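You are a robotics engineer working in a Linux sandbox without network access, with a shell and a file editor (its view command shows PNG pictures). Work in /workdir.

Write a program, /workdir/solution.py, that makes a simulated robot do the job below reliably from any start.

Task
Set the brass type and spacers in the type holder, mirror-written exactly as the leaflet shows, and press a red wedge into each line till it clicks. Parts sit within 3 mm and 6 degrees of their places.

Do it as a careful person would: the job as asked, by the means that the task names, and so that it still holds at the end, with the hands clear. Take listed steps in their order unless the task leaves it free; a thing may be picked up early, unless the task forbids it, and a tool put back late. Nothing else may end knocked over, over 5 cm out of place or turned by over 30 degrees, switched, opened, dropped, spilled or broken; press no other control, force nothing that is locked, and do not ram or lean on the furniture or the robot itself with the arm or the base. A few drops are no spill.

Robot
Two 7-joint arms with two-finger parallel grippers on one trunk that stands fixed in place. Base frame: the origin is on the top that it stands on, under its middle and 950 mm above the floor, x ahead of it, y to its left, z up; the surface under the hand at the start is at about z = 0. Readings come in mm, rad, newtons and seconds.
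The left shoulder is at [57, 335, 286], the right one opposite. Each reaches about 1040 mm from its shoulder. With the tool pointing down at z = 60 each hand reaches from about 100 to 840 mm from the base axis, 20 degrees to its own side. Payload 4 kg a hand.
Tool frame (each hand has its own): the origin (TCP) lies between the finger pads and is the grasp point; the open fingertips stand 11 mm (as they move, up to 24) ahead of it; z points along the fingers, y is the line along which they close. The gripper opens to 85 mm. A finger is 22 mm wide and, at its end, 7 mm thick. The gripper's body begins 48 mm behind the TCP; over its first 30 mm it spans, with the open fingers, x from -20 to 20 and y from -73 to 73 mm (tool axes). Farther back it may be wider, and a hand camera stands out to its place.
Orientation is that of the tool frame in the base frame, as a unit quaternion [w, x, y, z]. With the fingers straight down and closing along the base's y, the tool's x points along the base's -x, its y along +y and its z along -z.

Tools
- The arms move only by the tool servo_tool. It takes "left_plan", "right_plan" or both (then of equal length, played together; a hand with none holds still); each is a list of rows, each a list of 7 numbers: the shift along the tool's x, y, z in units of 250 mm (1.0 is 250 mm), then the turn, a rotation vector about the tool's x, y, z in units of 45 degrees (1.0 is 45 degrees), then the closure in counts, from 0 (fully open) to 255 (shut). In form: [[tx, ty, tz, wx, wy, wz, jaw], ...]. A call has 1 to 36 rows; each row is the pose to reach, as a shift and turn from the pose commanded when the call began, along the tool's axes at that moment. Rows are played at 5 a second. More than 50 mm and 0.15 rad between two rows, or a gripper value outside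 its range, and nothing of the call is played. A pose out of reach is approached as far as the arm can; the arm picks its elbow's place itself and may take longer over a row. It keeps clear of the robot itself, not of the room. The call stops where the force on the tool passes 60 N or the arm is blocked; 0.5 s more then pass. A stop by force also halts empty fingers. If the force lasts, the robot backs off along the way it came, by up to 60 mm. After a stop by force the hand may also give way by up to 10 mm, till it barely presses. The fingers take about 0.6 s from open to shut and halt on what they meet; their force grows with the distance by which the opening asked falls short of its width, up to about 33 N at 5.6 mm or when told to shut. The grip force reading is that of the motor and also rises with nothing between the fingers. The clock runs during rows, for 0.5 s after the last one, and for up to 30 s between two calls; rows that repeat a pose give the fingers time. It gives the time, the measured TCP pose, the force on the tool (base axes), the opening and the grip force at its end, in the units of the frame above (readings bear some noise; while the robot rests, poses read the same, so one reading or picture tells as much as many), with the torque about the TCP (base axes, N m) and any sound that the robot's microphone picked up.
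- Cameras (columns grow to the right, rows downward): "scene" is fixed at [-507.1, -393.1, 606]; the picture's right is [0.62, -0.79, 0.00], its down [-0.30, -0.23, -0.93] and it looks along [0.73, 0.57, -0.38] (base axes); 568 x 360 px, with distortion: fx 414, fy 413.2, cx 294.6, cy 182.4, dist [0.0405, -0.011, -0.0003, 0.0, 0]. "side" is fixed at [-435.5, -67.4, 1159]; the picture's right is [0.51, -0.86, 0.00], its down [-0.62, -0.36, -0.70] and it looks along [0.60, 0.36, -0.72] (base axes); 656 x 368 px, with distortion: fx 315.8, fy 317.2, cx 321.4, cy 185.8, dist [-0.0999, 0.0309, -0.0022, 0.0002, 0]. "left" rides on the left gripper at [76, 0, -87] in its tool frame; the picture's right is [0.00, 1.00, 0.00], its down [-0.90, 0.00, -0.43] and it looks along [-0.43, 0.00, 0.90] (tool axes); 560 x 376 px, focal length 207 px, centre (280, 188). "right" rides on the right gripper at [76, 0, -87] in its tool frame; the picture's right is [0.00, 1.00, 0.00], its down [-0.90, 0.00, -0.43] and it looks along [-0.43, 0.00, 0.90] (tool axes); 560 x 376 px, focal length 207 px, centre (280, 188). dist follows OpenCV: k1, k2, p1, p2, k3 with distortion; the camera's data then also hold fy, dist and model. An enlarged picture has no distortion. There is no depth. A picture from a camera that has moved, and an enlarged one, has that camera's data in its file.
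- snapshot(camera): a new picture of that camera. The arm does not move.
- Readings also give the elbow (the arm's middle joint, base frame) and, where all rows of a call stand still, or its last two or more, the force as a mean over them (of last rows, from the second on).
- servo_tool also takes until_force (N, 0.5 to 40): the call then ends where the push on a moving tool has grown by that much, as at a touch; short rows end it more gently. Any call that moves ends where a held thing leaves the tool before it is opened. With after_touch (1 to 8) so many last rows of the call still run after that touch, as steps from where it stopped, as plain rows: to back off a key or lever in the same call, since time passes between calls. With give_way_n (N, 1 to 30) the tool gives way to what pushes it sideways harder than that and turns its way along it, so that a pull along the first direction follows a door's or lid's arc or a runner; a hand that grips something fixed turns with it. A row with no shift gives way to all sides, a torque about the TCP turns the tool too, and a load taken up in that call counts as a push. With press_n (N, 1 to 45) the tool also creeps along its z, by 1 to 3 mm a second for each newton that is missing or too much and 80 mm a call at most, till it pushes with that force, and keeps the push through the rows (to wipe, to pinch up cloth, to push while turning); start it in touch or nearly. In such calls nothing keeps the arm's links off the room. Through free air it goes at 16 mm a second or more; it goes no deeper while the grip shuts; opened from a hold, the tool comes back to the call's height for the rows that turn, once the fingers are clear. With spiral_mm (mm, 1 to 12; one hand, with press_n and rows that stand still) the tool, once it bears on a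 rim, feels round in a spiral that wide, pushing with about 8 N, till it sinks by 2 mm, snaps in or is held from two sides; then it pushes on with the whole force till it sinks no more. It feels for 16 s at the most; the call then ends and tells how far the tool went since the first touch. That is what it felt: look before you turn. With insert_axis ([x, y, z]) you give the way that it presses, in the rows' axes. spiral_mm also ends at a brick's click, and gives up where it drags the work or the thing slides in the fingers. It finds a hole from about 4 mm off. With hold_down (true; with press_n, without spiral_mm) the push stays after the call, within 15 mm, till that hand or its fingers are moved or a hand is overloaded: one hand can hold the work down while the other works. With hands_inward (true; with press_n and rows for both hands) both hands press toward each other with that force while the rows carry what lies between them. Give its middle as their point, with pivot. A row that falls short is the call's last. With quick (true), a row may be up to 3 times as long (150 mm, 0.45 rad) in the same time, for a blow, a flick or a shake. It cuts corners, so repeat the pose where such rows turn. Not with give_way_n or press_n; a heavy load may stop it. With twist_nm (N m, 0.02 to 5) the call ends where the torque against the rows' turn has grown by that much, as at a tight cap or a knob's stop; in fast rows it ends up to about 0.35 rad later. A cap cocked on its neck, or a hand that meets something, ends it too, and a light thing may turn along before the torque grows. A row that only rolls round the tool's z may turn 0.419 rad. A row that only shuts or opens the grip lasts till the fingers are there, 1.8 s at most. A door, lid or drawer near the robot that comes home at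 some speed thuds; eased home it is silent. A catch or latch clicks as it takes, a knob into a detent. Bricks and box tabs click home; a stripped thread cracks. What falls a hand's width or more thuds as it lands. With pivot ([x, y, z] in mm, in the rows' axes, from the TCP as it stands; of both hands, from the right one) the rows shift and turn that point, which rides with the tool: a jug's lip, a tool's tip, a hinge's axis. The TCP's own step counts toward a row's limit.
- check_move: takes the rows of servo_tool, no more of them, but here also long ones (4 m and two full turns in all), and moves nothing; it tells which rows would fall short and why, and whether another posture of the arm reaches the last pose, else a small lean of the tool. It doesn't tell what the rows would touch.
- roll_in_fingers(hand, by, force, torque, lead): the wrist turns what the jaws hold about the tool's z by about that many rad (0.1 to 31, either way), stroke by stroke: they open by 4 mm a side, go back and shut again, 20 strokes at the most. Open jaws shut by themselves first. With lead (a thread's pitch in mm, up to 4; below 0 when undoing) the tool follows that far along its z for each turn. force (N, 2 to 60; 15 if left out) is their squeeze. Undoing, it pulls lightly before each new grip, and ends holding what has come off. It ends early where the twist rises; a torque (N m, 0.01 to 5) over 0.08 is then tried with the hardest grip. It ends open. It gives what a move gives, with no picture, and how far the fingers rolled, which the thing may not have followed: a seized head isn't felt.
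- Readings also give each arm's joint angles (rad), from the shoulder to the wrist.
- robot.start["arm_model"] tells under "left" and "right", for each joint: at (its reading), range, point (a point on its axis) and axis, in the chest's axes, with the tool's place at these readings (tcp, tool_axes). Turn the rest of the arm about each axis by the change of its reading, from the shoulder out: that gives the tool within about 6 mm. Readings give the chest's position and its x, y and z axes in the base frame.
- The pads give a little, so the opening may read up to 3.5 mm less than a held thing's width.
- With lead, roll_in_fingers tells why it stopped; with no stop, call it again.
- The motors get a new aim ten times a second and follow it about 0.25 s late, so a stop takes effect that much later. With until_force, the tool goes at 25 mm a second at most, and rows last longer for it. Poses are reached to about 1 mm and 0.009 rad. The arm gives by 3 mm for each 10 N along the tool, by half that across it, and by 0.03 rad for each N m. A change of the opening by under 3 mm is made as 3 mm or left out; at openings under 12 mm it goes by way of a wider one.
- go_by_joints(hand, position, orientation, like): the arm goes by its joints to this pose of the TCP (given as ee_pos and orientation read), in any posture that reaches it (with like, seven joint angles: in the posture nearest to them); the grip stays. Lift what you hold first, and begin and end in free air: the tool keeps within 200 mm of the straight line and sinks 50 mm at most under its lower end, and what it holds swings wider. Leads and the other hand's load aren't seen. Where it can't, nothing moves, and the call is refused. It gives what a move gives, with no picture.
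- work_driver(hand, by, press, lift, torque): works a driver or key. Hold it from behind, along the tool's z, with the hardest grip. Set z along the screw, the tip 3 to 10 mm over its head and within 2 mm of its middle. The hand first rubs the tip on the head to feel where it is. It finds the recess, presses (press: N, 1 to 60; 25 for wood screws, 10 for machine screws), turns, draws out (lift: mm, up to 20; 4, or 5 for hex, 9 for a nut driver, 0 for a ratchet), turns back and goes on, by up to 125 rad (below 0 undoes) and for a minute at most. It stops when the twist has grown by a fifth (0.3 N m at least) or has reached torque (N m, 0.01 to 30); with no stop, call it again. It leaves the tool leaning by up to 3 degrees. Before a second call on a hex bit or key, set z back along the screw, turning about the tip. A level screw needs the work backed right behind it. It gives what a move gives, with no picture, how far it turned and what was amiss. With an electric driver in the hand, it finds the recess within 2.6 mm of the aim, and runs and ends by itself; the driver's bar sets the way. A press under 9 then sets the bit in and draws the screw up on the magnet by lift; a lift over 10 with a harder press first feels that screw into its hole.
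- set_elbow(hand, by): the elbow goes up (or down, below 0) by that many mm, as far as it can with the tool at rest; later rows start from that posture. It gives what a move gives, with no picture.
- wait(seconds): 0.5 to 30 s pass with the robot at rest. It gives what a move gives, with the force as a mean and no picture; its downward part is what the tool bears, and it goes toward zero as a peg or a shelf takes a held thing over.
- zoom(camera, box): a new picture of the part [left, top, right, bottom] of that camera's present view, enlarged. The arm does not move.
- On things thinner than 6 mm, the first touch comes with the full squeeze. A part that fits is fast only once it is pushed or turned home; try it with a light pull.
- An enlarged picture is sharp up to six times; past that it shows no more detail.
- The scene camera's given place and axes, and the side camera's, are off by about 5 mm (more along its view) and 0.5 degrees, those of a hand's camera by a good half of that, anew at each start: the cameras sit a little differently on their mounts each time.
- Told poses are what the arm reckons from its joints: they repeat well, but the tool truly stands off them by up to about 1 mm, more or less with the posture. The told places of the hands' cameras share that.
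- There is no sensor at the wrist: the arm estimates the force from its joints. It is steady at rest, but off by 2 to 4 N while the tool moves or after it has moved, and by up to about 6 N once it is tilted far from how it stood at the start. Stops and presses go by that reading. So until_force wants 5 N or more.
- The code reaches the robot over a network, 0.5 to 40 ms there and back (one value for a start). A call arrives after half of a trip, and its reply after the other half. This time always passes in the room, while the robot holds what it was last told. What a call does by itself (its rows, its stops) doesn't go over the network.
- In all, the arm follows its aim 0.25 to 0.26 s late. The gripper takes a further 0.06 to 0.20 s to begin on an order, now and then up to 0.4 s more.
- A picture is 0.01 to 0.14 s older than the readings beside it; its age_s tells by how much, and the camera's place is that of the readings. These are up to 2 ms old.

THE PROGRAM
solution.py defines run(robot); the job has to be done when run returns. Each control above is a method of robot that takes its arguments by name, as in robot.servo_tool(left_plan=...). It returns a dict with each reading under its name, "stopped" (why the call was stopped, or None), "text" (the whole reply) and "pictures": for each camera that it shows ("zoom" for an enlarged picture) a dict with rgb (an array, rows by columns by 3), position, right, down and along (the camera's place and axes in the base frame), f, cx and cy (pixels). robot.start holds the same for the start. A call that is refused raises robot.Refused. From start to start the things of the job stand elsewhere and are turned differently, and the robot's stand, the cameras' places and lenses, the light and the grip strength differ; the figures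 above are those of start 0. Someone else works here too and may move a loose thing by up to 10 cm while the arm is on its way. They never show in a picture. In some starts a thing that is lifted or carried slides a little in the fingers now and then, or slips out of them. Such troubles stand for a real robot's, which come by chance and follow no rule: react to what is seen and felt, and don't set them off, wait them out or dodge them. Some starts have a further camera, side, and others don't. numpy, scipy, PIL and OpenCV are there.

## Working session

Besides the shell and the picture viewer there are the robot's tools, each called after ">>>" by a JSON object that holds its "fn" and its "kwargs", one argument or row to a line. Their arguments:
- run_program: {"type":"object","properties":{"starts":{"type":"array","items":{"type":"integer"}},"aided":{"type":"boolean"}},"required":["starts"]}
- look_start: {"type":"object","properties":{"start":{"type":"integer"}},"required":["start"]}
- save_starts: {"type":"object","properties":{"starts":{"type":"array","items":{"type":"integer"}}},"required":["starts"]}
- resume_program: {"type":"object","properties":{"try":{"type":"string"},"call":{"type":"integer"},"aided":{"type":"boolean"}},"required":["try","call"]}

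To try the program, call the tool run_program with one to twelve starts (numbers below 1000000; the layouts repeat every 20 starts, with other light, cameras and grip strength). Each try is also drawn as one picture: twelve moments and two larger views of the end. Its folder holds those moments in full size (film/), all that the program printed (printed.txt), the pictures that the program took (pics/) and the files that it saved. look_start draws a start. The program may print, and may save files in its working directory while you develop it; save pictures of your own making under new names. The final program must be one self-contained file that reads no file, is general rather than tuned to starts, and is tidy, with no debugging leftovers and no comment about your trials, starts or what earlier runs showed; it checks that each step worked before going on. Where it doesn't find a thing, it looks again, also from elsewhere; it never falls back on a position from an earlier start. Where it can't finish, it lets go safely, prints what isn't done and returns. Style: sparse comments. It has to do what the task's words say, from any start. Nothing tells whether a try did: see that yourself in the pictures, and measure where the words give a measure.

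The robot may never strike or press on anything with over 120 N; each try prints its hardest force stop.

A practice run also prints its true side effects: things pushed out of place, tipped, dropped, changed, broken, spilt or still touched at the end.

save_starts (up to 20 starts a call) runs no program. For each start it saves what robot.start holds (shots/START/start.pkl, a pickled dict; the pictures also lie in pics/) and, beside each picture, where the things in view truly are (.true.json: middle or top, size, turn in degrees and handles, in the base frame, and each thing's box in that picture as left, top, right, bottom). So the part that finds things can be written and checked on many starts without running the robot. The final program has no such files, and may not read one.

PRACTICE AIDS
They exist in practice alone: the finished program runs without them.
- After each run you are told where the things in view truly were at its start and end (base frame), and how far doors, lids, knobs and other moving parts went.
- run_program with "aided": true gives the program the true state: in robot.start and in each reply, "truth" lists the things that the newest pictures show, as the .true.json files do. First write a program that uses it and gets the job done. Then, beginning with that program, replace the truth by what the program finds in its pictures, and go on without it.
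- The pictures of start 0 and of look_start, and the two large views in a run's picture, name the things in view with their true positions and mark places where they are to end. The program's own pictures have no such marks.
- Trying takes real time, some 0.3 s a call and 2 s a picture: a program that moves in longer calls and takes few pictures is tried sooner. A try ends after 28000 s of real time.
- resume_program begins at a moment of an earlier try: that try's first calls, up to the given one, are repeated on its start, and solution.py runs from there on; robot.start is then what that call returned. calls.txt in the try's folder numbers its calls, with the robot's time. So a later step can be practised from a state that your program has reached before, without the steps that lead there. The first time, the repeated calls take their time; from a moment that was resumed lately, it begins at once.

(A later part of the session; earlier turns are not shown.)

View /workdir/o.png

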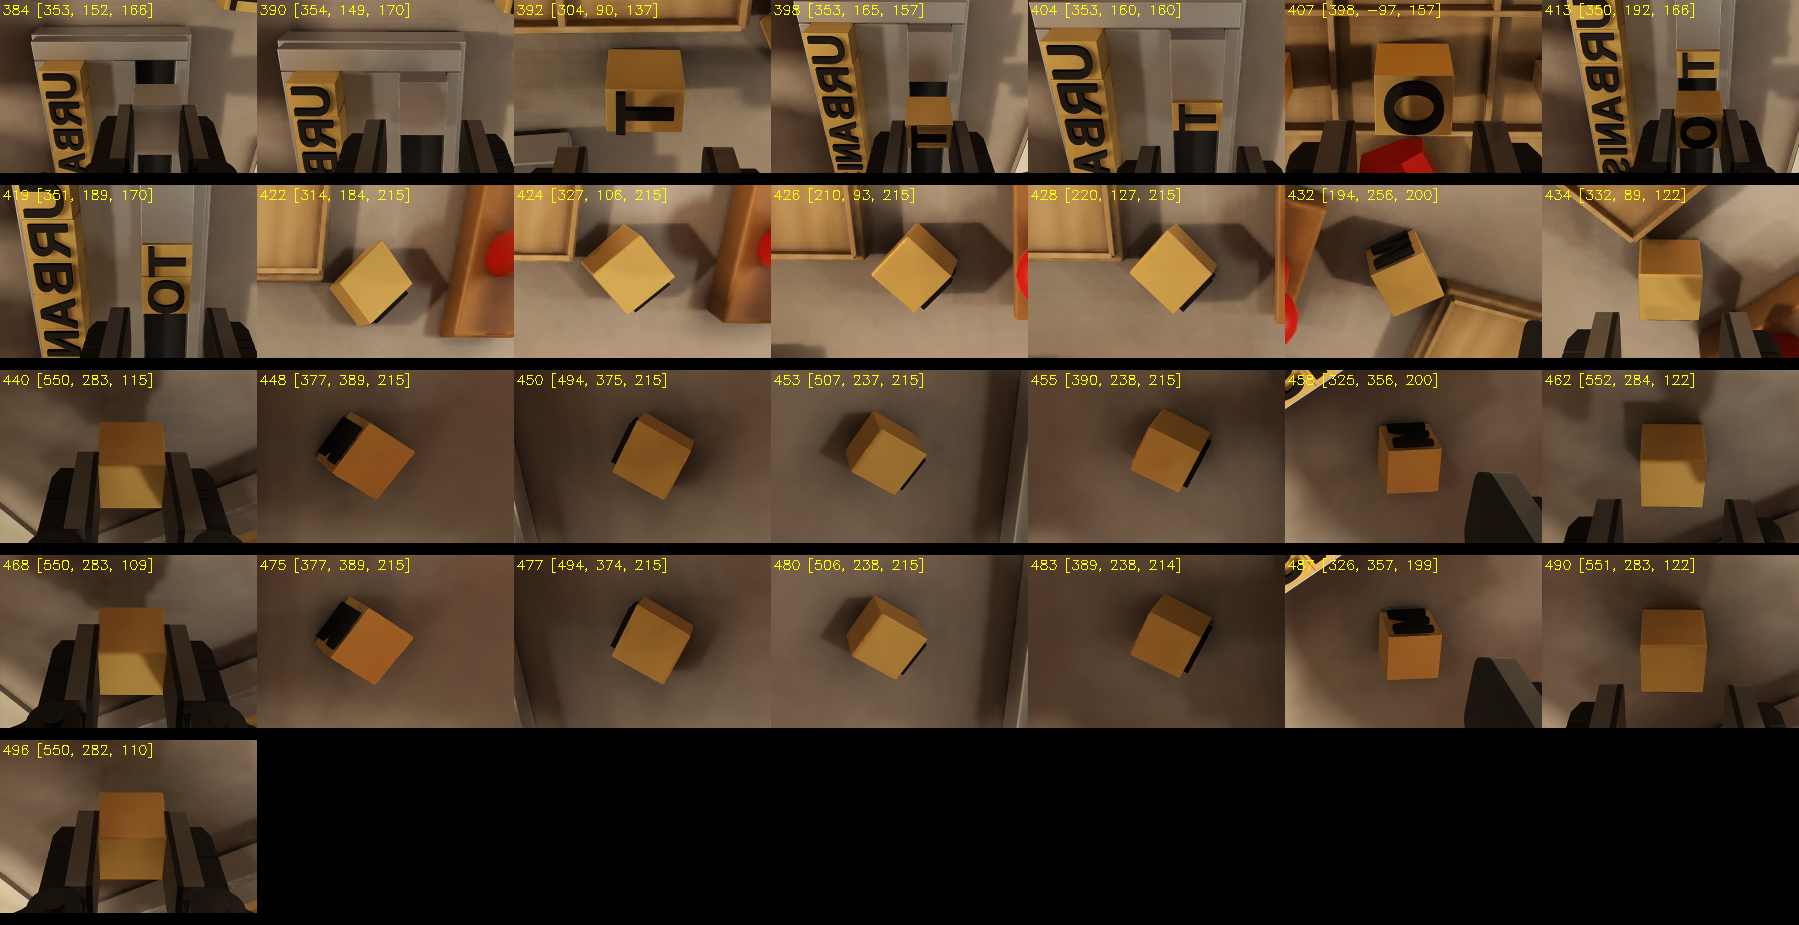

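```bash
cd /workdir && cat t44.py; echo ------; cat t45.py; echo ------; cat lib.py | head -80; echo -----; cat dev/p3.py
```

```text
from lib import *
import json
def pics(d):
    out={}
    for f in sorted(glob.glob(d+'/pics/*_zoom.png')):
        p=json.load(open(f[:-3]+'json')); p['rgb']=cv2.imread(f)[...,::-1].copy(); out[int(f.split('/')[-1].split('_')[0])]=p
    return out
def mk(p,mount=Pose(),balance=1.0):
    return unpack(dict(picture=p,mount=(mount.p,mount.R),balance=balance))
def load(d,hp,yaw):
    P=pics(d); ks=sorted(P)
    V=[mk(P[k]) for k in ks[1:9]]; holder=Piece(Holder(),Pose([*hp,0],about(EZ,yaw))); mount=calibrate(V,holder)
    rib=holder.pose(grid(np.arange(-70,70,2),np.arange(-8,9),Holder.TOP)); bal=125/np.mean([v.sample(v.rgb,rib) for v in V[:4]],(0,1,2))
    print(sp(mount),sp(holder.pose),holder.match,bal)
    return {k:mk(P[k],mount,bal) for k in ks},holder
if __name__=='__main__':
    V,holder=load('runs/033_start155',(350,190),-90); pickle.dump(({k:v.raw for k,v in V.items()},holder.pose.p,holder.pose.R),open('v155.pkl','wb'))
    spot=np.array([263,12,15.]); T=[]
    for k,v in V.items():
        c=v.pose.p+v.pose.R[:,2]*0; ray=v.pose.R@np.r_[(v.size/2-v.centre)/v.f,1]; hit=c+ray*(15-c[2])/ray[2]
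        print(k,np.int32(c),np.int32(hit[:2]),'f',round(v.f),'SEES' if v.sees(spot) else '')
        if v.sees(spot):
            u=v.pixels(spot); r=40/v.pixel_size(spot); M=np.array([[110/r,0,110-110/r*u[0]],[0,110/r,110-110/r*u[1]]])
            I=cv2.warpAffine(v.raw['picture']['rgb'][...,::-1].copy(),M,(220,220),flags=cv2.INTER_CUBIC); cv2.putText(I,str(k),(3,15),0,0.5,(255,255,0),1); T.append(I)
    while len(T)%8: T.append(0*T[0])
    cv2.imwrite('o.png',np.vstack([np.hstack(T[i:i+8]) for i in range(0,len(T),8)]))
------
from lib import *
import lib
raw,hp,hR=L('v155.pkl'); V={k:unpack(r) for k,r in raw.items()}; holder=Piece(Holder(),Pose(hp,hR)); spot=np.array([263,12,15.])
def trace(name):
    f=getattr(lib,name)
    def g(*a,**k):
        r=f(*a,**k)
        at=a[1].p if isinstance(a[1],Pose) else a[1]
        if np.linalg.norm(at[:2]-spot[:2])<25: print('  ',name,at,show(r) if r else None)
        return r
    setattr(lib,name,g)
trace('piece_under'); trace('tumbled_piece')
if __name__=='__main__':
  for ks in ([31,34,36,38],[232,234,236,238],[359,361,363,365]):
    views=[V[k] for k in ks]; print(ks)
    found,_=lib.find_pieces(views,hp[:2]+[-70,-165],np.array([112,90]),[holder],[],(),37)
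    for p in found:
        if np.linalg.norm(p.pose.p[:2]-spot[:2])<25: print('found',show(p)); guess=p
    if ks[0]==31:
        print('near'); views=[V[k] for k in (213,215,217,219)]
        found,_=lib.find_pieces(views,guess.pose.p[:2],np.array([30,30]),[holder],[],[guess],37)
        for p in found: print('found',show(p))
------
import sys,pickle,time,glob,os
os.environ['OPENBLAS_NUM_THREADS']='1'
for f in('p0','p1','p2','p3','p4','p5'):
    if os.path.exists(f'/workdir/dev/{f}.py'): exec(compile(open(f'/workdir/dev/{f}.py').read(),f'dev/{f}.py','exec'))
from mont import mont
cv2.setNumThreads(1)
np.set_printoptions(precision=2,suppress=True,linewidth=220)
def L(f): return pickle.load(open(f,'rb'))
def log(*a): print(*['%.2f'%b if isinstance(b,(float,np.floating)) else b for b in a])
def unpack(raw,mount=None,balance=None):
    if isinstance(raw,list): return [unpack(r,mount,balance) for r in raw]
    v=View(raw['picture'],mount or Pose(*raw['mount']),raw['balance'] if balance is None else balance); v.raw=raw
    v.screens=[(Pose(p,R),h) for p,R,h in raw.get('screens',[])]; return v
def draw(v,things=(),boxes=(),k=1,col=(0,255,0)):
    I=np.ascontiguousarray(v.raw['picture']['rgb'][...,::-1]); I=cv2.resize(I,None,fx=k,fy=k,interpolation=cv2.INTER_CUBIC)
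    for t in things:
        p=t.pose(t.shape.outline(t.pose.inv()(v.pose.p))[0]); p=p[v.sees(p)]
        for u in (v.pixels(p)+.5)*k-.5: cv2.circle(I,tuple(np.int32(u*16)),10,col,-1,cv2.LINE_AA,4)
    for P,h in boxes:
        c=P(np.vstack([rectangle(-h[0],h[0],-h[1],h[1],z) for z in(-h[2],h[2])])); u=np.int32((v.pixels(c)+.5)*k)
        for a,b in [(i,(i+1)%4) for i in range(4)]+[(4+i,4+(i+1)%4) for i in range(4)]+[(i,i+4) for i in range(4)]: cv2.line(I,tuple(u[a]),tuple(u[b]),(255,255,0),1)
    return I
def show(p): return f'{p.name:5s} sc {p.score:4.0f} m {p.match:.2f} at {np.round(p.pose.p,1)} up {np.round(p.pose.R[2],1)} lean {p.lean:.0f} low {p.corners[:,2].min():.1f} yaw {wrap(p.pose.yaw):.0f}'
def sp(P): return f'{np.round(P.p,2)} {np.round(np.degrees(turn_of(P.R)),1)}'
def state(f):
    d=L(f) if isinstance(f,str) else f; g=lambda t: (lambda p:(setattr(p,'score',t[3]),setattr(p,'match',t[4]),setattr(p,'sure',t[5]),p)[-1])(Piece(SHAPES[t[0]],Pose(t[1],t[2])))
    arm=Arm.__new__(Arm); arm.sign=1; arm.shoulder=np.array([57.,335,286])
    S=Scene(arm); S.anchor=d['anchor']; S.holder=Piece(Holder(),Pose(*d['holder'])); S.loose=[g(t) for t in d['loose']]; S.holder.shape.lines=tuple([g(t) for t in l] for l in d['lines']); S.clutter,S.tall=d['clutter'],d['tall']; return S
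def view(d,n): return unpack(L(f'{d}/view{n:04d}.pkl'))
_state0=state
def state(f):
    S=_state0(f)
    for p in S.holder.shape.pieces: p.pose.p[2]=Holder.FLOOR+p.shape.half[2]
    return S
-----


class Holder:
    """The holder and the pieces set in it, about its base's middle: x toward the plain end, y toward the first line."""

    name, colour, glyph, half = "holder", None, None, np.array([92.5, 44, 12.5])
    TOP, FLOOR, END, LANES, LANE = 25.0, 16.0, 80.5, (24.0, -24.0), 10.8

    def __init__(self):
        self.lines = [], []
        self.channels = [rectangle(-self.END, self.END, y - self.LANE, y + self.LANE, self.TOP) for y in self.LANES]
        self.strip = rectangle(-89.6, -82.75, -38, 38, self.TOP)
        self.corners = np.vstack([rectangle(-92.5, 92.5, -44, 44, z) for z in (0, self.TOP)])
        rims = strokes([e for corners in self.channels for e in loop(corners)], 2.0, 1.0)
        paint = strokes(loop(self.strip), 2.0, 1.0)
        self.marks = (*(np.concatenate(pair) for pair in zip(rims, paint)), np.vstack([np.cross(EZ, rims[1]), 0 * paint[1]]))
        walls = [(0, 0, 92.5, 13.2), (0, 39.4, 92.5, 4.6), (0, -39.4, 92.5, 4.6), (86.5, 0, 6, 44), (-86.5, 0, 6, 44)]
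        self.frame = [(Pose([x, y, self.TOP / 2]), np.array([a, b, self.TOP / 2])) for x, y, a, b in walls]
        self.frame.append((Pose([0, 0, self.FLOOR / 2]), np.array([92.5, 44, self.FLOOR / 2])))

    @property
    def pieces(self):
        return [*self.lines[0], *self.lines[1]]

    @property
    def boxes(self):
        return self.frame + [piece.box for piece in self.pieces]

    @property
    def skin(self):
        top = grid(np.linspace(-92, 92, 47), np.linspace(-43, 43, 23), self.TOP).reshape(-1, 3)
        top[(np.abs(top[:, 0]) < self.END) & (np.abs(np.abs(top[:, 1]) - self.LANES[0]) < self.LANE), 2] = self.FLOOR
        return np.vstack([top, self.marks[0]] + [piece.pose(piece.shape.skin) for piece in self.pieces])

    def filled_to(self, line):
        return min((piece.pose.p[0] - piece.shape.half[0] for piece in self.lines[line]), default=99)

    def outline(self, eye):
        points, bare = self.marks[0], np.ones(len(self.marks[0]), bool)
        for line, y in enumerate(self.LANES):
            end = self.filled_to(line) - 4
            bare &= (np.abs(points[:, 1] - y) > 12) | (points[:, 0] < max(end, -82))
        parts = [[part[bare] for part in self.marks]]
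        for piece in self.pieces:
            points, along, lengths, dark = piece.shape.outline(eye - piece.pose.p)
            top = points[:, 2] > piece.shape.half[2] - 0.1
            parts.append([points[top] + piece.pose.p, along[top], 0.25 * lengths[top], dark[top]])
        return [np.concatenate(part) for part in zip(*parts)]

    def slot(self, shape, line):
        """Where the line's next piece goes."""
        start = min(self.END, self.filled_to(line))
        x = (start - self.END) / 2 if shape.name == "wedge" else start - shape.half[0]
        return Pose([x, self.LANES[line], self.FLOOR + shape.half[2]])

    def slack(self, line):
        """By how much the line could be pushed together."""
        return max(0.0, self.END - sum(2 * piece.shape.half[0] for piece in self.lines[line]) - self.filled_to(line))

    def add(self, shape, line, x):
        """Notes a piece as set at x, and those before it as pushed along by it."""
        pieces = self.lines[line]
        pieces.append(Piece(shape, Pose([x, self.LANES[line], self.FLOOR + shape.half[2]])))
        pieces[-1].sure = True
        widths = np.array([2 * piece.shape.half[0] for piece in pieces])
        packed = self.END - np.cumsum(widths) + widths / 2
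        gaps = np.clip(packed - [piece.pose.p[0] for piece in pieces], 0, None)
        for piece, x in zip(pieces, packed - np.minimum.accumulate(gaps[::-1])[::-1]):
            piece.pose.p[0] = x


def spot_holder(holder, view, centre, half, yaws=range(0, 360, 4)):
    """The holder's rough pose and likeness, from a top view of it with the pieces set so far."""
    step = 2.0
    drawing = np.full((97, 97, 3), 130, np.float32)
    paints = [(c, (30, 30, 30)) for c in holder.channels] + [(holder.strip, (150, 25, 25))]
    tints = {"brass": (125, 95, 45), "grey": (140, 140, 140), "red": (150, 25, 25)}
    paints += [(piece.corners[:4], tints[piece.shape.colour]) for piece in holder.pieces]
    for corners, colour in paints:
        cv2.fillPoly(drawing, [np.int32(16 * (corners[:, :2] / step + 48))], colour, shift=4)
    mask = cv2.fillPoly(np.zeros((97, 97), np.float32), [np.int32(holder.corners[:4, :2] / step + 48)], 1)
    xs, ys = (np.arange(c - h - 96, c + h + 97, step) for c, h in zip(centre, half))
    points = grid(xs, ys, holder.TOP)
    mix = np.float32([[0.3, 0.5, 0.2], [1.5, -1.5, 0]])
    photo = cv2.transform(np.where(view.sees(points)[..., None], view.sample(view.rgb, points), np.float32(100)), mix)
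    drawing = cv2.GaussianBlur(cv2.transform(drawing, mix), (0, 0), 0.8)
    best = (-1.0, None)
    for yaw in yaws:
        turn = cv2.getRotationMatrix2D((48, 48), -yaw, 1)
        pattern, where = cv2.warpAffine(drawing, turn, (97, 97)), np.round(cv2.warpAffine(mask, turn, (97, 97)))
        likeness = np.nan_to_num(cv2.matchTemplate(photo, pattern, cv2.TM_CCOEFF_NORMED, mask=where), posinf=0, neginf=0)
        row, col = np.unravel_index(np.where(likeness <= 1, likeness, 0).argmax(), likeness.shape)
        if likeness[row, col] > best[0]:
            best = likeness[row, col], Pose([xs[col + 48], ys[row + 48], 0], about(EZ, yaw))
    return best


def calibrate(views, holder):
    """Finds how the camera truly sits on the hand, and the holder's pose, from views all round it."""
    spots = [spot_holder(holder.shape, view, holder.pose.p[:2], (20, 20), [holder.pose.yaw])[1].p for view in views]
    A = np.vstack([np.c_[np.eye(2), -view.told.R[:2, :2]] for view in views])
    rough = np.linalg.lstsq(A, np.concatenate([spot[:2] for spot in spots]), rcond=None)[0]
    holder.pose, mount = Pose([*rough[:2], 0], about(EZ, holder.pose.yaw)), Pose([*rough[2:], 0])
    stiffness = np.array([4, 4, 6, 0.008, 0.008, 0.008, 1e3, 1e3, 0.1, 0.002, 0.002, 1e3]) ** -2.0
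    for reach in (4, 4, 3, 2, 1.2, 0.8, 0.6, 0.6):
        state = np.r_[mount.p, turn_of(mount.R), holder.pose.p * EZ, np.cross(EZ, holder.pose.R[:, 2])]
        A, b = np.diag(stiffness), -stiffness * state
        for view in views:
            view.pose = view.told * mount
            points, normal, offset, clarity, lengths = holder.evidence(view, reach, ())
            weight = lengths * clarity ** 2 / (1 + (2 * offset / reach) ** 2)
            J = np.c_[-normal @ view.pose.R, -np.cross(points - view.pose.p, normal) @ view.pose.R,
                      normal, np.cross(points - holder.pose.p, normal)]
            A, b = A + J.T @ (J * weight[:, None]), b + J.T @ (weight * offset)
        step = np.linalg.solve(A, b).reshape(4, 3)
        mount, holder.pose = mount * Pose(step[0], spin(step[1])), holder.pose.moved(step[2], step[3])
    for view in views:
        view.pose = view.told * mount
    holder.judge(views)
    return mount


# ---------------------------------------------------------------- moving

DOWN = np.diag([-1.0, 1.0, -1.0])
TIP, WRIST, UPPER_ARM, FOREARM = 24.0, 333.5, 420.8, 314.3
FINGER = (11, 0, 7.5, 0, 24), (7, 0, 13.5, 7, 24), (11, 0, 15, 24, 40), (14, 4, 34, 40, 58), (20, -4, 48, 58, 72)
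# Corners of what stands out from the hand: the cameras, the block opposite them, the finger links and the wrist.
BULK = np.array([(x, side * y, -z) for side in (-1, 1) for x, y, depths in (
    (94, 22, (105, 130)), (74, 47, (160, 182)), (-58, 20, (102, 136)), (20, 70, (72, 100)), (-20, 70, (72, 100)),
    *((x, y, range(110, 390, 30)) for x, y in ((-39, 16), (-16, 39), (16, 39), (39, 16)))) for z in depths])
CAMERA = Pose([76, 0, -87 - TIP], np.array([[0, 1, 0], [-0.902, 0, -0.432], [-0.432, 0, 0.902]]).T)


def hand_at(p, yaw, tilt=0.0):
    """A fingertip pose; yaw 0 has the camera toward the robot, and a tilt above 0 raises the camera."""
    return Pose(p, about(EZ, yaw) @ DOWN @ about(EY, tilt))


def hand_boxes(gap):
    """The fingers, their links, the gripper's body, the wrist and the camera about the fingertips' middle."""
    parts = [(0, side * (gap + inner + outer) / 2, x, (outer - inner) / 2, low, high) for side in (-1, 1)
             for x, inner, outer, low, high in FINGER]
    parts += [(0, 0, 22, 70, 72, 102), (0, 0, 48, 48, 102, 380), (50, 0, 50, 50, 98, 160)]
    return [(Pose([x, y, -(low + high) / 2]), np.array([wide, deep, (high - low) / 2])) for x, y, wide, deep, low, high in parts]


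class Arm:
    """One arm; its poses are those of the point between the fingertips."""

    def __init__(self, robot, side):
        self.robot, self.side = robot, side
        self.sign = 1 if side == "left" else -1
        self.shoulder = np.array([57.0, 335 * self.sign, 286])
        self.lens = robot.start["pictures"][side]
        self.mount, self.balance, self.offsets = Pose(), 1.0, []
        self.jaw, self.clicked, self.trail = 0, False, []
        self.note(robot.start)

    def note(self, reply, aim=None):
        """Takes in the readings, and keeps track of the pose commanded, from which rows count."""
        w, x, y, z = reply[self.side + "_orientation"]
        self.pose = Pose(reply[self.side + "_ee_pos"], Rotation.from_quat([x, y, z, w]).as_matrix()) * Pose(TIP * EZ)
        if aim is None or reply["stopped"] or self.miss(aim) > 3:
            aim = self.pose
        self.aim = aim.moved(0.15 * (self.pose.p - aim.p), 0.15 * turn_of(self.pose.R @ aim.R.T))
        self.gap, self.joints = reply[self.side + "_grip_width"], np.degrees(reply[self.side + "_joint angles"])
        self.elbow, self.stopped = reply[self.side + "_elbow"], reply.get("stopped")
        self.listen(reply)
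        self.force = np.array(reply[self.side + "_ft_force"])

    def listen(self, reply):
        sounds = [line for line in reply.get("text", "").splitlines() if line.startswith("heard")]
        self.clicked |= any("snap" in sound or "click" in sound for sound in sounds)

    def twist(self, pose):
        """How far the hand is wound up from the end of its last joint's travel, in degrees."""
        return self.sign * (pose.yaw - bearing(pose(-WRIST * EZ) - self.shoulder)) % 360

    def highest_elbow(self, pose):
        arm = pose(-WRIST * EZ) - self.shoulder
        span, way = np.linalg.norm(arm), unit(arm)
        ahead = min((UPPER_ARM ** 2 - FOREARM ** 2 + span ** 2) / (2 * span), UPPER_ARM)
        return self.shoulder + ahead * way + np.sqrt(UPPER_ARM ** 2 - ahead ** 2) * unit(EZ - way[2] * way)

    def strain(self, pose, spare=0.0):
        """How awkward a pose is for the arm; endless if it is out of reach."""
        wrist = pose(-WRIST * EZ)
        forearm = unit(wrist - self.highest_elbow(pose))
        hinge = unit(np.cross(forearm, pose.R[:, 2]))
        bend, swivel = np.degrees(np.arccos(np.clip([forearm @ pose.R[:, 2], hinge @ unit(np.cross(EZ, forearm))], -1, 1)))
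        simple = 180 - self.twist(pose)
        roll = max(abs(simple), abs(simple + wrap(self.sign * (bearing(hinge @ pose.R * [1, -1, 0]) - 90) - simple)))
        if not 250 + spare < np.linalg.norm(wrist - self.shoulder) < 724 - spare or bend > 107 or roll > 166:
            return np.inf
        return 0.08 * max(0, roll - 90) + 0.2 * max(0, roll - 140) + 0.5 * max(0, 22 - bend) + 0.3 * max(0, swivel - 80)

    def reaches(self, pose, spare=0.0):
        return self.strain(pose, spare) < np.inf

    def pointing_down(self, pose, p):
        """The upright pose at p in which the last joint is wound as far as in this pose."""
        return hand_at(p, bearing(p - self.shoulder) + self.sign * self.twist(pose))

    def route(self, goal, height):
        """Corners of a level way to above the goal; a leaning hand is righted before it turns, lest the wrist flip."""
        a, b = (Pose([*pose.p[:2], height], pose.R) for pose in (self.pose, goal))
        if abs(self.twist(a) - self.twist(b)) < 25 or max(a.R[2, 2], b.R[2, 2]) < -0.95:
            return [a, b]
        return [a, self.pointing_down(a, 0.75 * a.p + 0.25 * b.p), self.pointing_down(b, 0.25 * a.p + 0.75 * b.p), b]

    def path(self, goals, step, start=None):
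        """Poses along straight lines through the goals, turning the way that the last joint allows."""
        at, path = start or self.aim, []
        wound = self.twist(at)
        wound += 360 * round((180 - self.joints[6] - wound) / 360)
        for goal in goals:
            swing = wrap(bearing(goal(-WRIST * EZ) - self.shoulder) - bearing(at(-WRIST * EZ) - self.shoulder))
            shortest = wrap(self.twist(goal) - wound)
            end = wound + shortest if abs(shortest) < 25 or self.wrist_flipped else self.twist(goal)
            turn = self.sign * (end - wound) + swing
            a, b = (turn_of(about(EZ, -pose.yaw) @ pose.R @ DOWN) for pose in (at, goal))
            angle = np.hypot(np.radians(turn), np.linalg.norm(b - a))
            n = int(max((np.linalg.norm(goal.p - at.p) + TIP * np.linalg.norm(b - a)) / step, angle / 0.135)) + 1
            path += [Pose(at.p + k * (goal.p - at.p), about(EZ, at.yaw + k * turn) @ spin(a + k * (b - a)) @ DOWN)
                     for k in np.arange(1, n + 1) / n]
            at, wound = goal, end
        return path

    def move(self, *goals, gap=None, step=40.0, rest=0, **options):
        """Goes through the goals; tells whether it went all the way."""
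        if gap is not None:
            self.jaw = float(np.clip(255 * (1 - gap / 85.2), 0, 255))
        path = self.path(goals, step) or [self.aim]
        self.trail = [self.aim, *path]
        path += path[-1:] * rest
        while path:
            origin, rows = (self.aim * Pose(-TIP * EZ)).inv(), []
            while path and len(rows) < 36:
                row = origin * path[0] * Pose(-TIP * EZ)
                if angle_of(row.R) > 170:
                    break
                rows.append([*map(float, row.p / 250), *map(float, turn_of(row.R) / (np.pi / 4)), self.jaw])
                aim = path.pop(0)
            self.note(self.robot.servo_tool(**{self.side + "_plan": rows}, **options), aim)
            if self.stopped or self.miss(aim) > 6 and "press_n" not in options:
                return False
        return True

    def way_back(self):
        """The poses of the last move, from where it got to back to where it began."""
        return self.trail[np.argmin([self.miss(pose) for pose in self.trail])::-1]

    def miss(self, goal):
        return np.linalg.norm(goal.p - self.pose.p) + 0.5 * angle_of(goal.R @ self.pose.R.T)

    @property
    def wrist_flipped(self):
        return abs(self.joints[4]) > 90 and self.joints[5] < 0

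    @property
    def shoulder_wound(self):
        return abs(self.joints[0]) > 130

    def raise_elbow(self):
        if self.highest_elbow(self.pose)[2] - self.elbow[2] > 45:
            with suppress(self.robot.Refused):
                self.note(self.robot.set_elbow(hand=self.side, by=200))

    def unwind(self, goal):
        """Goes by the joints to a goal in free air, into the plain posture with the elbow up."""
        tcp = goal * Pose(-TIP * EZ)
        x, y, z, w = Rotation.from_matrix(tcp.R).as_quat().tolist()
        like = np.radians([-bearing(tcp.p - self.shoulder), 10, 0, 95, 0, 75, 180 - self.twist(goal)])
        with suppress(self.robot.Refused):
            self.note(self.robot.go_by_joints(hand=self.side, position=tcp.p.tolist(), orientation=[w, x, y, z],
                                              like=like.tolist()))

    def picture(self, points):
        """An enlarged view that takes in the points."""
        size = np.array(self.lens["rgb"].shape[1::-1])
        q = (self.pose * CAMERA * self.mount).inv()(points)
        uv = [self.lens["cx"], self.lens["cy"]] + self.lens["f"] * q[:, :2] / np.maximum(q[:, 2:], 1)
        low, high = np.clip(uv.min(0), 0, size), np.clip(uv.max(0), 0, size)
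        half = max(*(high - low) / size, 1 / 6) * size / 2
        mid = np.clip((low + high) / 2, half, size - half)
        reply = self.robot.zoom(camera=self.side, box=[*map(float, mid - half), *map(float, mid + half)])
        self.listen(reply)
        picture = reply["pictures"]["zoom"]
        # The camera's told place is brought into step with the hand's.
        self.offsets.append((self.pose * CAMERA).p - picture["position"])
        view = View(dict(picture, position=picture["position"] + np.mean(self.offsets, 0)), self.mount, self.balance)
        hand = self.pose * Pose((TIP - np.interp(self.gap, [22, 45, 85], [24, 22, 11])) * -EZ)
        view.screens = [(hand * pose, half + 1) for pose, half in hand_boxes(self.gap)[:2 * len(FINGER)]]
        return view
```

>>> {"fn": "save_starts", "kwargs": {
  "starts": [162]
}}

```text
shots/162: start.pkl, pics/000_scene.true.json, pics/000_right.true.json, pics/000_left.true.json, pics/000_side.true.json
```

```bash
cd /workdir && mv mont.py zm.py && cat > mont.py <<'E'
import cv2,numpy as np
def mont(ims,cols=4,w=400,out='o.png'):
    ims=[cv2.imread(i) if isinstance(i,str) else i for i in ims]
    ims=[cv2.resize(i,(w,int(w*ims[0].shape[0]/ims[0].shape[1]))) for i in ims]
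    while len(ims)%cols: ims.append(0*ims[0])
    cv2.imwrite(out,np.vstack([np.hstack(ims[i:i+cols]) for i in range(0,len(ims),cols)]))
E
cat > t46.py <<'E'
from t44 import *
V,holder=load('runs/034_start162',(368,294),-86)
pickle.dump(({k:v.raw for k,v in V.items()},holder.pose.p,holder.pose.R),open('v162.pkl','wb'))
for k,v in V.items():
    if k>440: break
    c=v.pose.p; ray=v.pose.R@np.r_[(v.size/2-v.centre)/v.f,1]; hit=c+ray*(15-c[2])/ray[2]
    print(k,np.int32(c),np.int32(hit[:2]),'f',round(v.f),end=' | ')
E
time python t46.py; cat dev/p0.py | cut -c1-160 | sed -n 1,60p
```

```text
[-3.09 -1.34 -2.89] [ 0.1 -0.3 -0.1] [367.24 294.36  -0.  ] [  0.1   0.  -85.6] 0.886043684984289 [0.9  1.02 1.21]
8 [332 106 442] [334 152] f 340 | 11 [287 278 312] [354 287] f 624 | 13 [437 249 312] [367 278] f 488 | 16 [436 261 311] [371 309] f 567 | 18 [301 312 311] [361 320] f 429 | 21 [358 330 202] [348 310] f 339 | 23 [419 275 202] [369 307] f 457 | 26 [364 215 202] [375 274] f 364 | 28 [308 248 202] [349 294] f 472 | 32 [356 104 277] [282 113] f 447 | 34 [371  19 277] [281 119] f 578 | 36 [244   5 277] [307 120] f 595 | 38 [229  90 277] [312 115] f 473 | 41 [356 -55 277] [283 -45] f 449 | 43 [ 370 -139  278] [281 -39] f 579 | 45 [ 244 -153  278] [307 -39] f 597 | 47 [230 -69 277] [312 -43] f 475 | 50 [496 -55 278] [478 -45] f 450 | 52 [ 510 -139  277] [475 -39] f 578 | 54 [ 384 -153  277] [501 -38] f 598 | 56 [370 -69 277] [507 -43] f 476 | 59 [496 104 278] [478 114] f 450 | 61 [510  20 277] [475 120] f 580 | 63 [384   5 277] [502 120] f 597 | 65 [370  90 277] [508 115] f 473 | 68 [496 235 277] [479 276] f 497 | 70 [510 179 277] [476 280] f 578 | 72 [384 165 277] [502 281] f 596 | 74 [370 235 277] [507 277] f 498 | 77 [353 -18 159] [351  57] f 1188 | 84 [404 154 168] [376 229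] f 617 | 90 [406 151 172] [377 221] f 756 | 94 [ 402 -138  158] [398 -61] f 1198 | 101 [403 169 168] [375 246] f 626 | 103 [402 173 175] [375 245] f 645 | 110 [403 170 179] [375 238] f 769 | 113 [535  97 159] [442  95] f 1238 | 120 [553 292 141] [455 288] f 1103 | 128 [374 346 216] [468 289] f 1231 | 130 [491 333 216] [458 289] f 1202 | 134 [510 231 217] [457 288] f 1230 | 136 [393 218 217] [467 288] f 1242 | 138 [466 214 149] [461 286] f 1180 | 145 [402 187 168] [373 263] f 621 | 151 [402 183 171] [374 255] f 760 | 154 [446  81 173] [445 138] f 1234 | 160 [400 224 185] [375 276] f 668 | 167 [399 219 189] [374 272] f 756 | 169 [475  98 159] [396  95] f 1207 | 176 [569 312 145] [486 308] f 1078 | 183 [374 366 217] [498 309] f 1169 | 185 [491 354 217] [493 309] f 1205 | 189 [510 235 217] [490 308] f 1242 | 191 [393 235 216] [497 309] f 1243 | 193 [496 235 149] [491 306] f 1192 | 204 [496 235 277] [490 310] f 480 | 206 [509 204 277] [484 314] f 512 | 208 [384 190 277] [531 316] f 533 | 210 [370 235 277] [538 311] f 476 | 212 [335 235 222] [380 275] f 375 | 214 [406 235 222] [364 274] f 374 | 217 [491 230 148] [500 303] f 1120 | 223 [399 222 168] [371 297] f 615 | 229 [399 216 171] [371 288] f 759 | 232 [380 -18 159] [308 -15] f 1138 | 242 [370  -4 277] [297   5] f 450 | 244 [384 -88 277] [295  11] f 578 | 246 [ 258 -102  277] [322  11] f 594 | 249 [244 -18 277] [326   7] f 474 | 252 [381 -29 154] [320  33] f 1104 | 258 [398 235 167] [370 308] f 615 | 264 [399 233 172] [371 300] f 744 | 268 [430 129 159] [401  58] f 950 | 274 [397 246 170] [369 321] f 625 | 280 [398 242 174] [370 313] f 763 | 284 [ 448 -140  158] [444 -61] f 1205 | 290 [396 260 167] [367 339] f 623 | 296 [396 256 172] [368 331] f 769 | 299 [357  13 149] [313 -65] f 943 | 305 [395 266 161] [364 360] f 627 |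 311 [396 261 165] [366 349] f 807 | 314 [317  86 217] [253  60] f 911 | 316 [330   7 217] [253  64] f 1234 | 319 [212  -4 218] [263  65] f 1243 | 321 [199  73 217] [264  61] f 976 | 324 [375  13  80] [279  57] f 1128 | 331 [488 295 153] [493 352] f 1050 | 340 [374 392 217] [499 349] f 1127 | 342 [490 376 217] [493 349] f 1164 | 345 [510 235 217] [490 348] f 1243 | 348 [393 236 218] [498 349] f 1242 | 350 [497 251 126] [492 343] f 1181 | 356 [395 271 146] [361 377] f 635 | 362 [395 272 151] [364 365] f 803 | 369 [360 157 218] [299 131] f 913 | 371 [373  78 218] [299 135] f 1236 | 373 [256  65 217] [309 135] f 1242 | 375 [243 143 217] [310 132] f 984 | 378 [308  56 155] [303 137] f 1198 | 384 [356 150 168] [363 234] f 636 | 390 [357 147 172] [366 226] f 774 | 392 [307  87 138] [307 172] f 1183 | 398 [356 162 158] [363 256] f 616 | 404 [356 158 161] [365 246] f 789 | 407 [401 -99 159] [398 -21] f 1208 | 413 [353 190 168] [360 271] f 624 | 419 [354 187 172] [364 263] f 769 | 422 [317 182 217] [254 156] f 915 | 424 [330 104 217] [254 160] f 1236 | 426 [213  91 217] [264 161] f 1243 | 428 [223 124 217] [264 161] f 1191 | 432 [191 258 202] [260 165] f 1242 | 434 [336  89 124] [265 155] f 957 | 440 [554 284 116] [457 337] f 910 | """Sets two lines of brass type in the type holder and locks each with a red wedge."""
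from collections import Counter
from contextlib import suppress
from itertools import product

import cv2
import numpy as np
from scipy.spatial import ConvexHull, cKDTree
from scipy.spatial.transform import Rotation

# The leaflet's lines, from the holder's plain end toward its red strip.
LINES = (("U", "R", "B", "A", "N", "I", "S", "M", "O", "wedge"),
         ("wide", "T", "O", "M", "O", "thin", "2", "wide", "wedge"))
SPARES = ("E", "L")
STOCK = Counter(LINES[0] + LINES[1] + SPARES)

# Width in mm, and the mirrored outline in tenths of a mm with the black on its left.
LETTERS = {
    "U": (16.25, "-67,77 -67,-27 -63,-44 -53,-61 -35,-72 -12,-78 12,-78 35,-72 53,-61 63,-44 67,-27 67,77 36,77 "
                 "35,-26 28,-41 20,-49 8,-53 -8,-53 -20,-49 -28,-41 -35,-26 -36,77"),
    "R": (17.2, "-16,77 -35,73 -49,65 -57,55 -63,41 -63,21 -58,8 -46,-5 -29,-13 -70,-77 -35,-77 0,-18 39,-18 39,-77 "
                "71,-77 71,77 / 39,52 39,7 -10,7 -23,12 -30,23 -30,38 -22,48 -10,52"),
    "B": (16.6, "-11,77 -30,74 -47,67 -57,53 -59,35 -55,19 -41,4 -60,-8 -67,-24 -68,-43 -61,-58 -45,-71 -20,-77 "
                "68,-77 68,77 / 36,-9 36,-52 -10,-52 -26,-50 -35,-38 -36,-23 -29,-14 -17,-9 / "
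                "36,53 36,15 -6,15 -20,20 -26,30 -27,42 -19,50 -7,53"),
    "A": (17.8, "-19,77 -75,-77 -44,-77 -30,-38 30,-38 44,-77 75,-77 19,77 / 0,53 21,-12 -21,-12"),
    "N": (15.05, "-66,77 -66,-77 -29,-77 37,36 37,-77 66,-77 66,77 29,77 -37,-36 -37,77"),
    "I": (8.8, "-16,77 -16,-77 16,-77 16,77"),
    "S": (15.5, "-16,79 -41,74 -55,62 -63,41 -32,36 -23,50 -13,55 7,56 21,51 29,41 26,27 16,20 -34,9 -50,2 -59,-6 "
                "-66,-19 -68,-30 -66,-44 -60,-58 -46,-71 -19,-79 19,-79 46,-70 61,-55 66,-37 37,-32 31,-45 21,-52 "
                "7,-55 -11,-55 -25,-52 -35,-42 -34,-26 -21,-16 27,-5 47,5 56,16 59,28 59,44 55,57 42,71 18,79"),
    "M": (19.2, "-78,77 -78,-77 -50,-77 -50,44 -11,-77 11,-77 50,44 50,-77 78,-77 78,77 36,77 0,-34 -36,77"),
    "O": (18.45, "-15,79 -39,72 -60,56 -73,35 -78,10 -78,-10 -73,-35 -60,-56 -39,-72 -15,-79 15,-79 39,-72 60,-56 "
                 "73,-35 78,-10 78,10 73,35 60,56 39,72 15,79 / 10,53 25,48 36,37 43,22 46,0 43,-22 36,-37 25,-48 "
                 "10,-53 -10,-53 -25,-48 -36,-37 -43,-22 -46,0 -43,22 -36,37 -25,48 -10,53"),
    "T": (14.2, "-65,77 -65,52 -16,52 -16,-77 16,-77 16,52 65,52 65,77"),
    "2": (13.0, "-9,79 -32,73 -44,63 -50,49 -52,36 -50,19 -37,-1 7,-38 16,-53 -54,-53 -54,-78 53,-78 53,-56 45,-41 "
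                "27,-20 -9,11 -17,22 -20,34 -18,46 -9,53 5,54 16,47 22,33 52,34 45,57 34,70 16,77"),
    "E": (13.6, "-58,77 -58,52 31,52 31,13 -51,13 -51,-11 31,-11 31,-52 -62,-52 -62,-77 62,-77 62,77"),
    "L": (12.5, "26,77 26,-52 -58,-52 -58,-77 58,-77 58,77"),
}
BODY, RELIEF, TRAY_FLOOR = 21.0, 1.9, 9.0

EX, EY, EZ = np.eye(3)
QUARTER_TURNS = np.round(Rotation.create_group("O").as_matrix())


def unit(v):
    v = np.asarray(v, float)
    return v / (np.linalg.norm(v, axis=-1, keepdims=True) + 1e-12)


def spin(vector):
    return Rotation.from_rotvec(vector).as_matrix()


def about(axis, degrees):
    return spin(unit(axis) * np.radians(degrees))


real	0m3.886s
user	0m2.623s
sys	0m1.063s
```

```bash
cd /workdir && cat > t47.py <<'E'
from lib import *
raw,hp,hR=L('v162.pkl'); V={k:unpack(r) for k,r in raw.items()}; holder=Piece(Holder(),Pose(hp,hR))
def keep(*a): pass
def snapshot(j): return None
def pack(v): return None
import lib
lib.keep=keep; lib.snapshot=snapshot; lib.pack=pack; lib._count=[0]
job=Job.__new__(Job); arm=Arm.__new__(Arm); arm.sign=1; arm.shoulder=np.array([57.,335,286]); job.arm=arm; job.forme=holder.shape; job.scene=S=Scene(arm); S.holder=holder; S.anchor=hp[:2].copy()
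ks=sorted(V); queue=[k for k in ks if 32<=k<=74]
job.scan=lambda *a: [V[queue.pop(0)] for _ in range(4)]
job.check_line_ends=lambda: None
job.survey(Job.TILES)
def rep():
    things=np.vstack([S.solids(),S.clutter])[:,:2]
    print([(s,round(np.linalg.norm(things-spot,axis=1).min())) for s,spot in zip(S.STAGES,S.anchor+S.STAGES)])
rep()
queue=[204,206,208,210]
job.survey([np.array([491,306])-S.anchor],anywhere=True)
rep()
pickle.dump((S.clutter,S.tall,[(p.name,p.pose.p,p.pose.R,p.score,p.match,p.sure) for p in S.loose]),open('s162.pkl','wb'))
c=S.clutter; print(c[(c[:,0]>430)&(c[:,1]>220)].tolist()[:60]); t=S.tall; print(len(t), t[(t[:,0]>430)&(t[:,1]>220)].tolist()[:40])
E
time python t47.py; python zm.py runs/034_start162 176 217 4
```

```text
  found M     sc  190 m 0.77 at [445.9 -64.   20.1] up [-0. -0.  1.] lean 0 low 9.3 yaw -90
  found B     sc  188 m 0.80 at [445.5  96.1  20.2] up [-0.  0.  1.] lean 1 low 9.3 yaw -90
  found O     sc  186 m 0.77 at [313.5 -65.1  20. ] up [0. 0. 1.] lean 0 low 9.2 yaw 58
  found O     sc  179 m 0.75 at [399.  -24.1  20.2] up [ 0. -0.  1.] lean 0 low 9.4 yaw 90
  found A     sc  179 m 0.78 at [445.6 136.   20.3] up [-0.  0.  1.] lean 0 low 9.4 yaw -90
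  found R     sc  175 m 0.78 at [398.9 -64.   20.2] up [-0.  0.  1.] lean 0 low 9.4 yaw -90
  found O     sc  166 m 0.73 at [410.  135.   20.3] up [0. 0. 1.] lean 1 low 9.4 yaw 13
  found N     sc  162 m 0.73 at [398.6  96.1  20.2] up [ 0. -0.  1.] lean 1 low 9.3 yaw 90
  found L     sc  154 m 0.72 at [445.9 -24.   20.5] up [-0.  0.  1.] lean 0 low 9.7 yaw -90
  found T     sc  151 m 0.70 at [307.2 177.   11.4] up [-0.  0.  1.] lean 1 low 0.5 yaw -91
  found 2     sc  145 m 0.72 at [447.1 180.9  11.6] up [-0.  0.  1.] lean 1 low 0.7 yaw -132
  found I     sc  145 m 0.73 at [310.7 -16.3  20.2] up [0. 0. 1.] lean 1 low 9.3 yaw -3
  found S     sc  127 m 0.68 at [402.2  60.   20.1] up [ 0. -0.  1.] lean 0 low 9.3 yaw 64
  found E     sc  123 m 0.64 at [445.8  56.   20.7] up [-0.  0.  1.] lean 0 low 9.9 yaw -90
  found U     sc  104 m 0.61 at [352.   56.   19.9] up [-0.  0.  1.] lean 1 low 9.0 yaw -90
  found wide  sc   63 m 0.68 at [304.7 136.   19. ] up [-0. -0.  1.] lean 0 low 8.9 yaw 90
  found wide  sc   63 m 0.77 at [352.3 -64.   18.8] up [ 0. -0.  1.] lean 1 low 8.6 yaw 90
  found M     sc   69 m 0.68 at [259.6 161.4  10.1] up [-1. -0.  0.] lean 1 low 0.3 yaw 136
  found wedge sc   67 m 0.71 at [401.4  11.6  16.2] up [-1.  0. -0.] lean 0 low 9.7 yaw 26
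  found wedge sc   60 m 0.73 at [258.5  65.5   6.8] up [-1.  0. -0.] lean 1 low 0.1 yaw -25
  found thin  sc   49 m 0.76 at [352.1 -24.   19. ] up [ 0. -0.  1.] lean 0 low 8.9 yaw 90
  found S     sc   15 m 0.41 at [419.8  95.7  20.8] up [-0. -0. -1.] lean 2 low 7.8 yaw 88
[((125, 15), 59), ((125, -30), 14), ((125, 55), 86), ((95, -5), 47), ((150, -5), 39), ((95, 40), 55), ((150, 35), 79), ((160, -40), 4), ((90, -45), 31)]
  found N     sc  156 m 0.69 at [499.2 307.   11. ] up [ 0. -0.  1.] lean 1 low 0.0 yaw 84
  found B     sc  147 m 0.64 at [394.3 257.4  26.5] up [0. 0. 1.] lean 3 low 15.2 yaw -86
  found A     sc  147 m 0.68 at [393.3 275.6  26.6] up [-0.  0.  1.] lean 1 low 15.5 yaw -86
  found R     sc  145 m 0.67 at [395.6 240.2  26.5] up [0.1 0.  1. ] lean 4 low 14.9 yaw -85
  found 2     sc   23 m 0.56 at [397.1 226.7  26.7] up [ 0.1  1.  -0. ] lean 4 low 15.6 yaw 21
[((125, 15), 1), ((125, -30), 28), ((125, 55), 34), ((95, -5), 28), ((150, -5), 7), ((95, 40), 33), ((150, 35), 17), ((160, -40), 11), ((90, -45), 35)]
[[494.0, 292.0, 12.0], [496.0, 292.0, 12.0], [500.0, 292.0, 12.0], [502.0, 292.0, 12.0], [512.0, 300.0, 12.0], [514.0, 300.0, 12.0], [514.0, 302.0, 12.0], [516.0, 248.0, 12.0], [516.0, 296.0, 12.0], [518.0, 248.0, 12.0], [536.0, 248.0, 12.0], [538.0, 248.0, 12.0], [540.0, 250.0, 12.0], [542.0, 248.0, 12.0], [542.0, 250.0, 12.0], [542.0, 252.0, 12.0], [544.0, 248.0, 12.0], [544.0, 250.0, 12.0], [544.0, 252.0, 12.0], [546.0, 248.0, 12.0], [546.0, 250.0, 12.0], [546.0, 252.0, 12.0], [548.0, 250.0, 12.0], [548.0, 252.0, 12.0], [550.0, 250.0, 12.0], [552.0, 250.0, 12.0], [552.0, 252.0, 12.0], [554.0, 250.0, 12.0], [554.0, 252.0, 12.0], [556.0, 250.0, 12.0], [556.0, 252.0, 12.0], [558.0, 252.0, 12.0], [560.0, 250.0, 12.0], [560.0, 252.0, 12.0], [562.0, 252.0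, 12.0], [564.0, 252.0, 12.0], [566.0, 252.0, 12.0], [568.0, 252.0, 12.0], [570.0, 252.0, 12.0], [572.0, 252.0, 12.0], [590.0, 340.0, 12.0], [592.0, 332.0, 12.0], [592.0, 334.0, 12.0], [592.0, 336.0, 12.0], [592.0, 338.0, 12.0], [592.0, 340.0, 12.0], [592.0, 342.0, 12.0], [592.0, 344.0, 12.0], [592.0, 346.0, 12.0], [592.0, 348.0, 12.0], [592.0, 354.0, 12.0], [592.0, 356.0, 12.0]]
182 []
real	0m45.071s
user	0m43.835s
sys	0m1.216s
```

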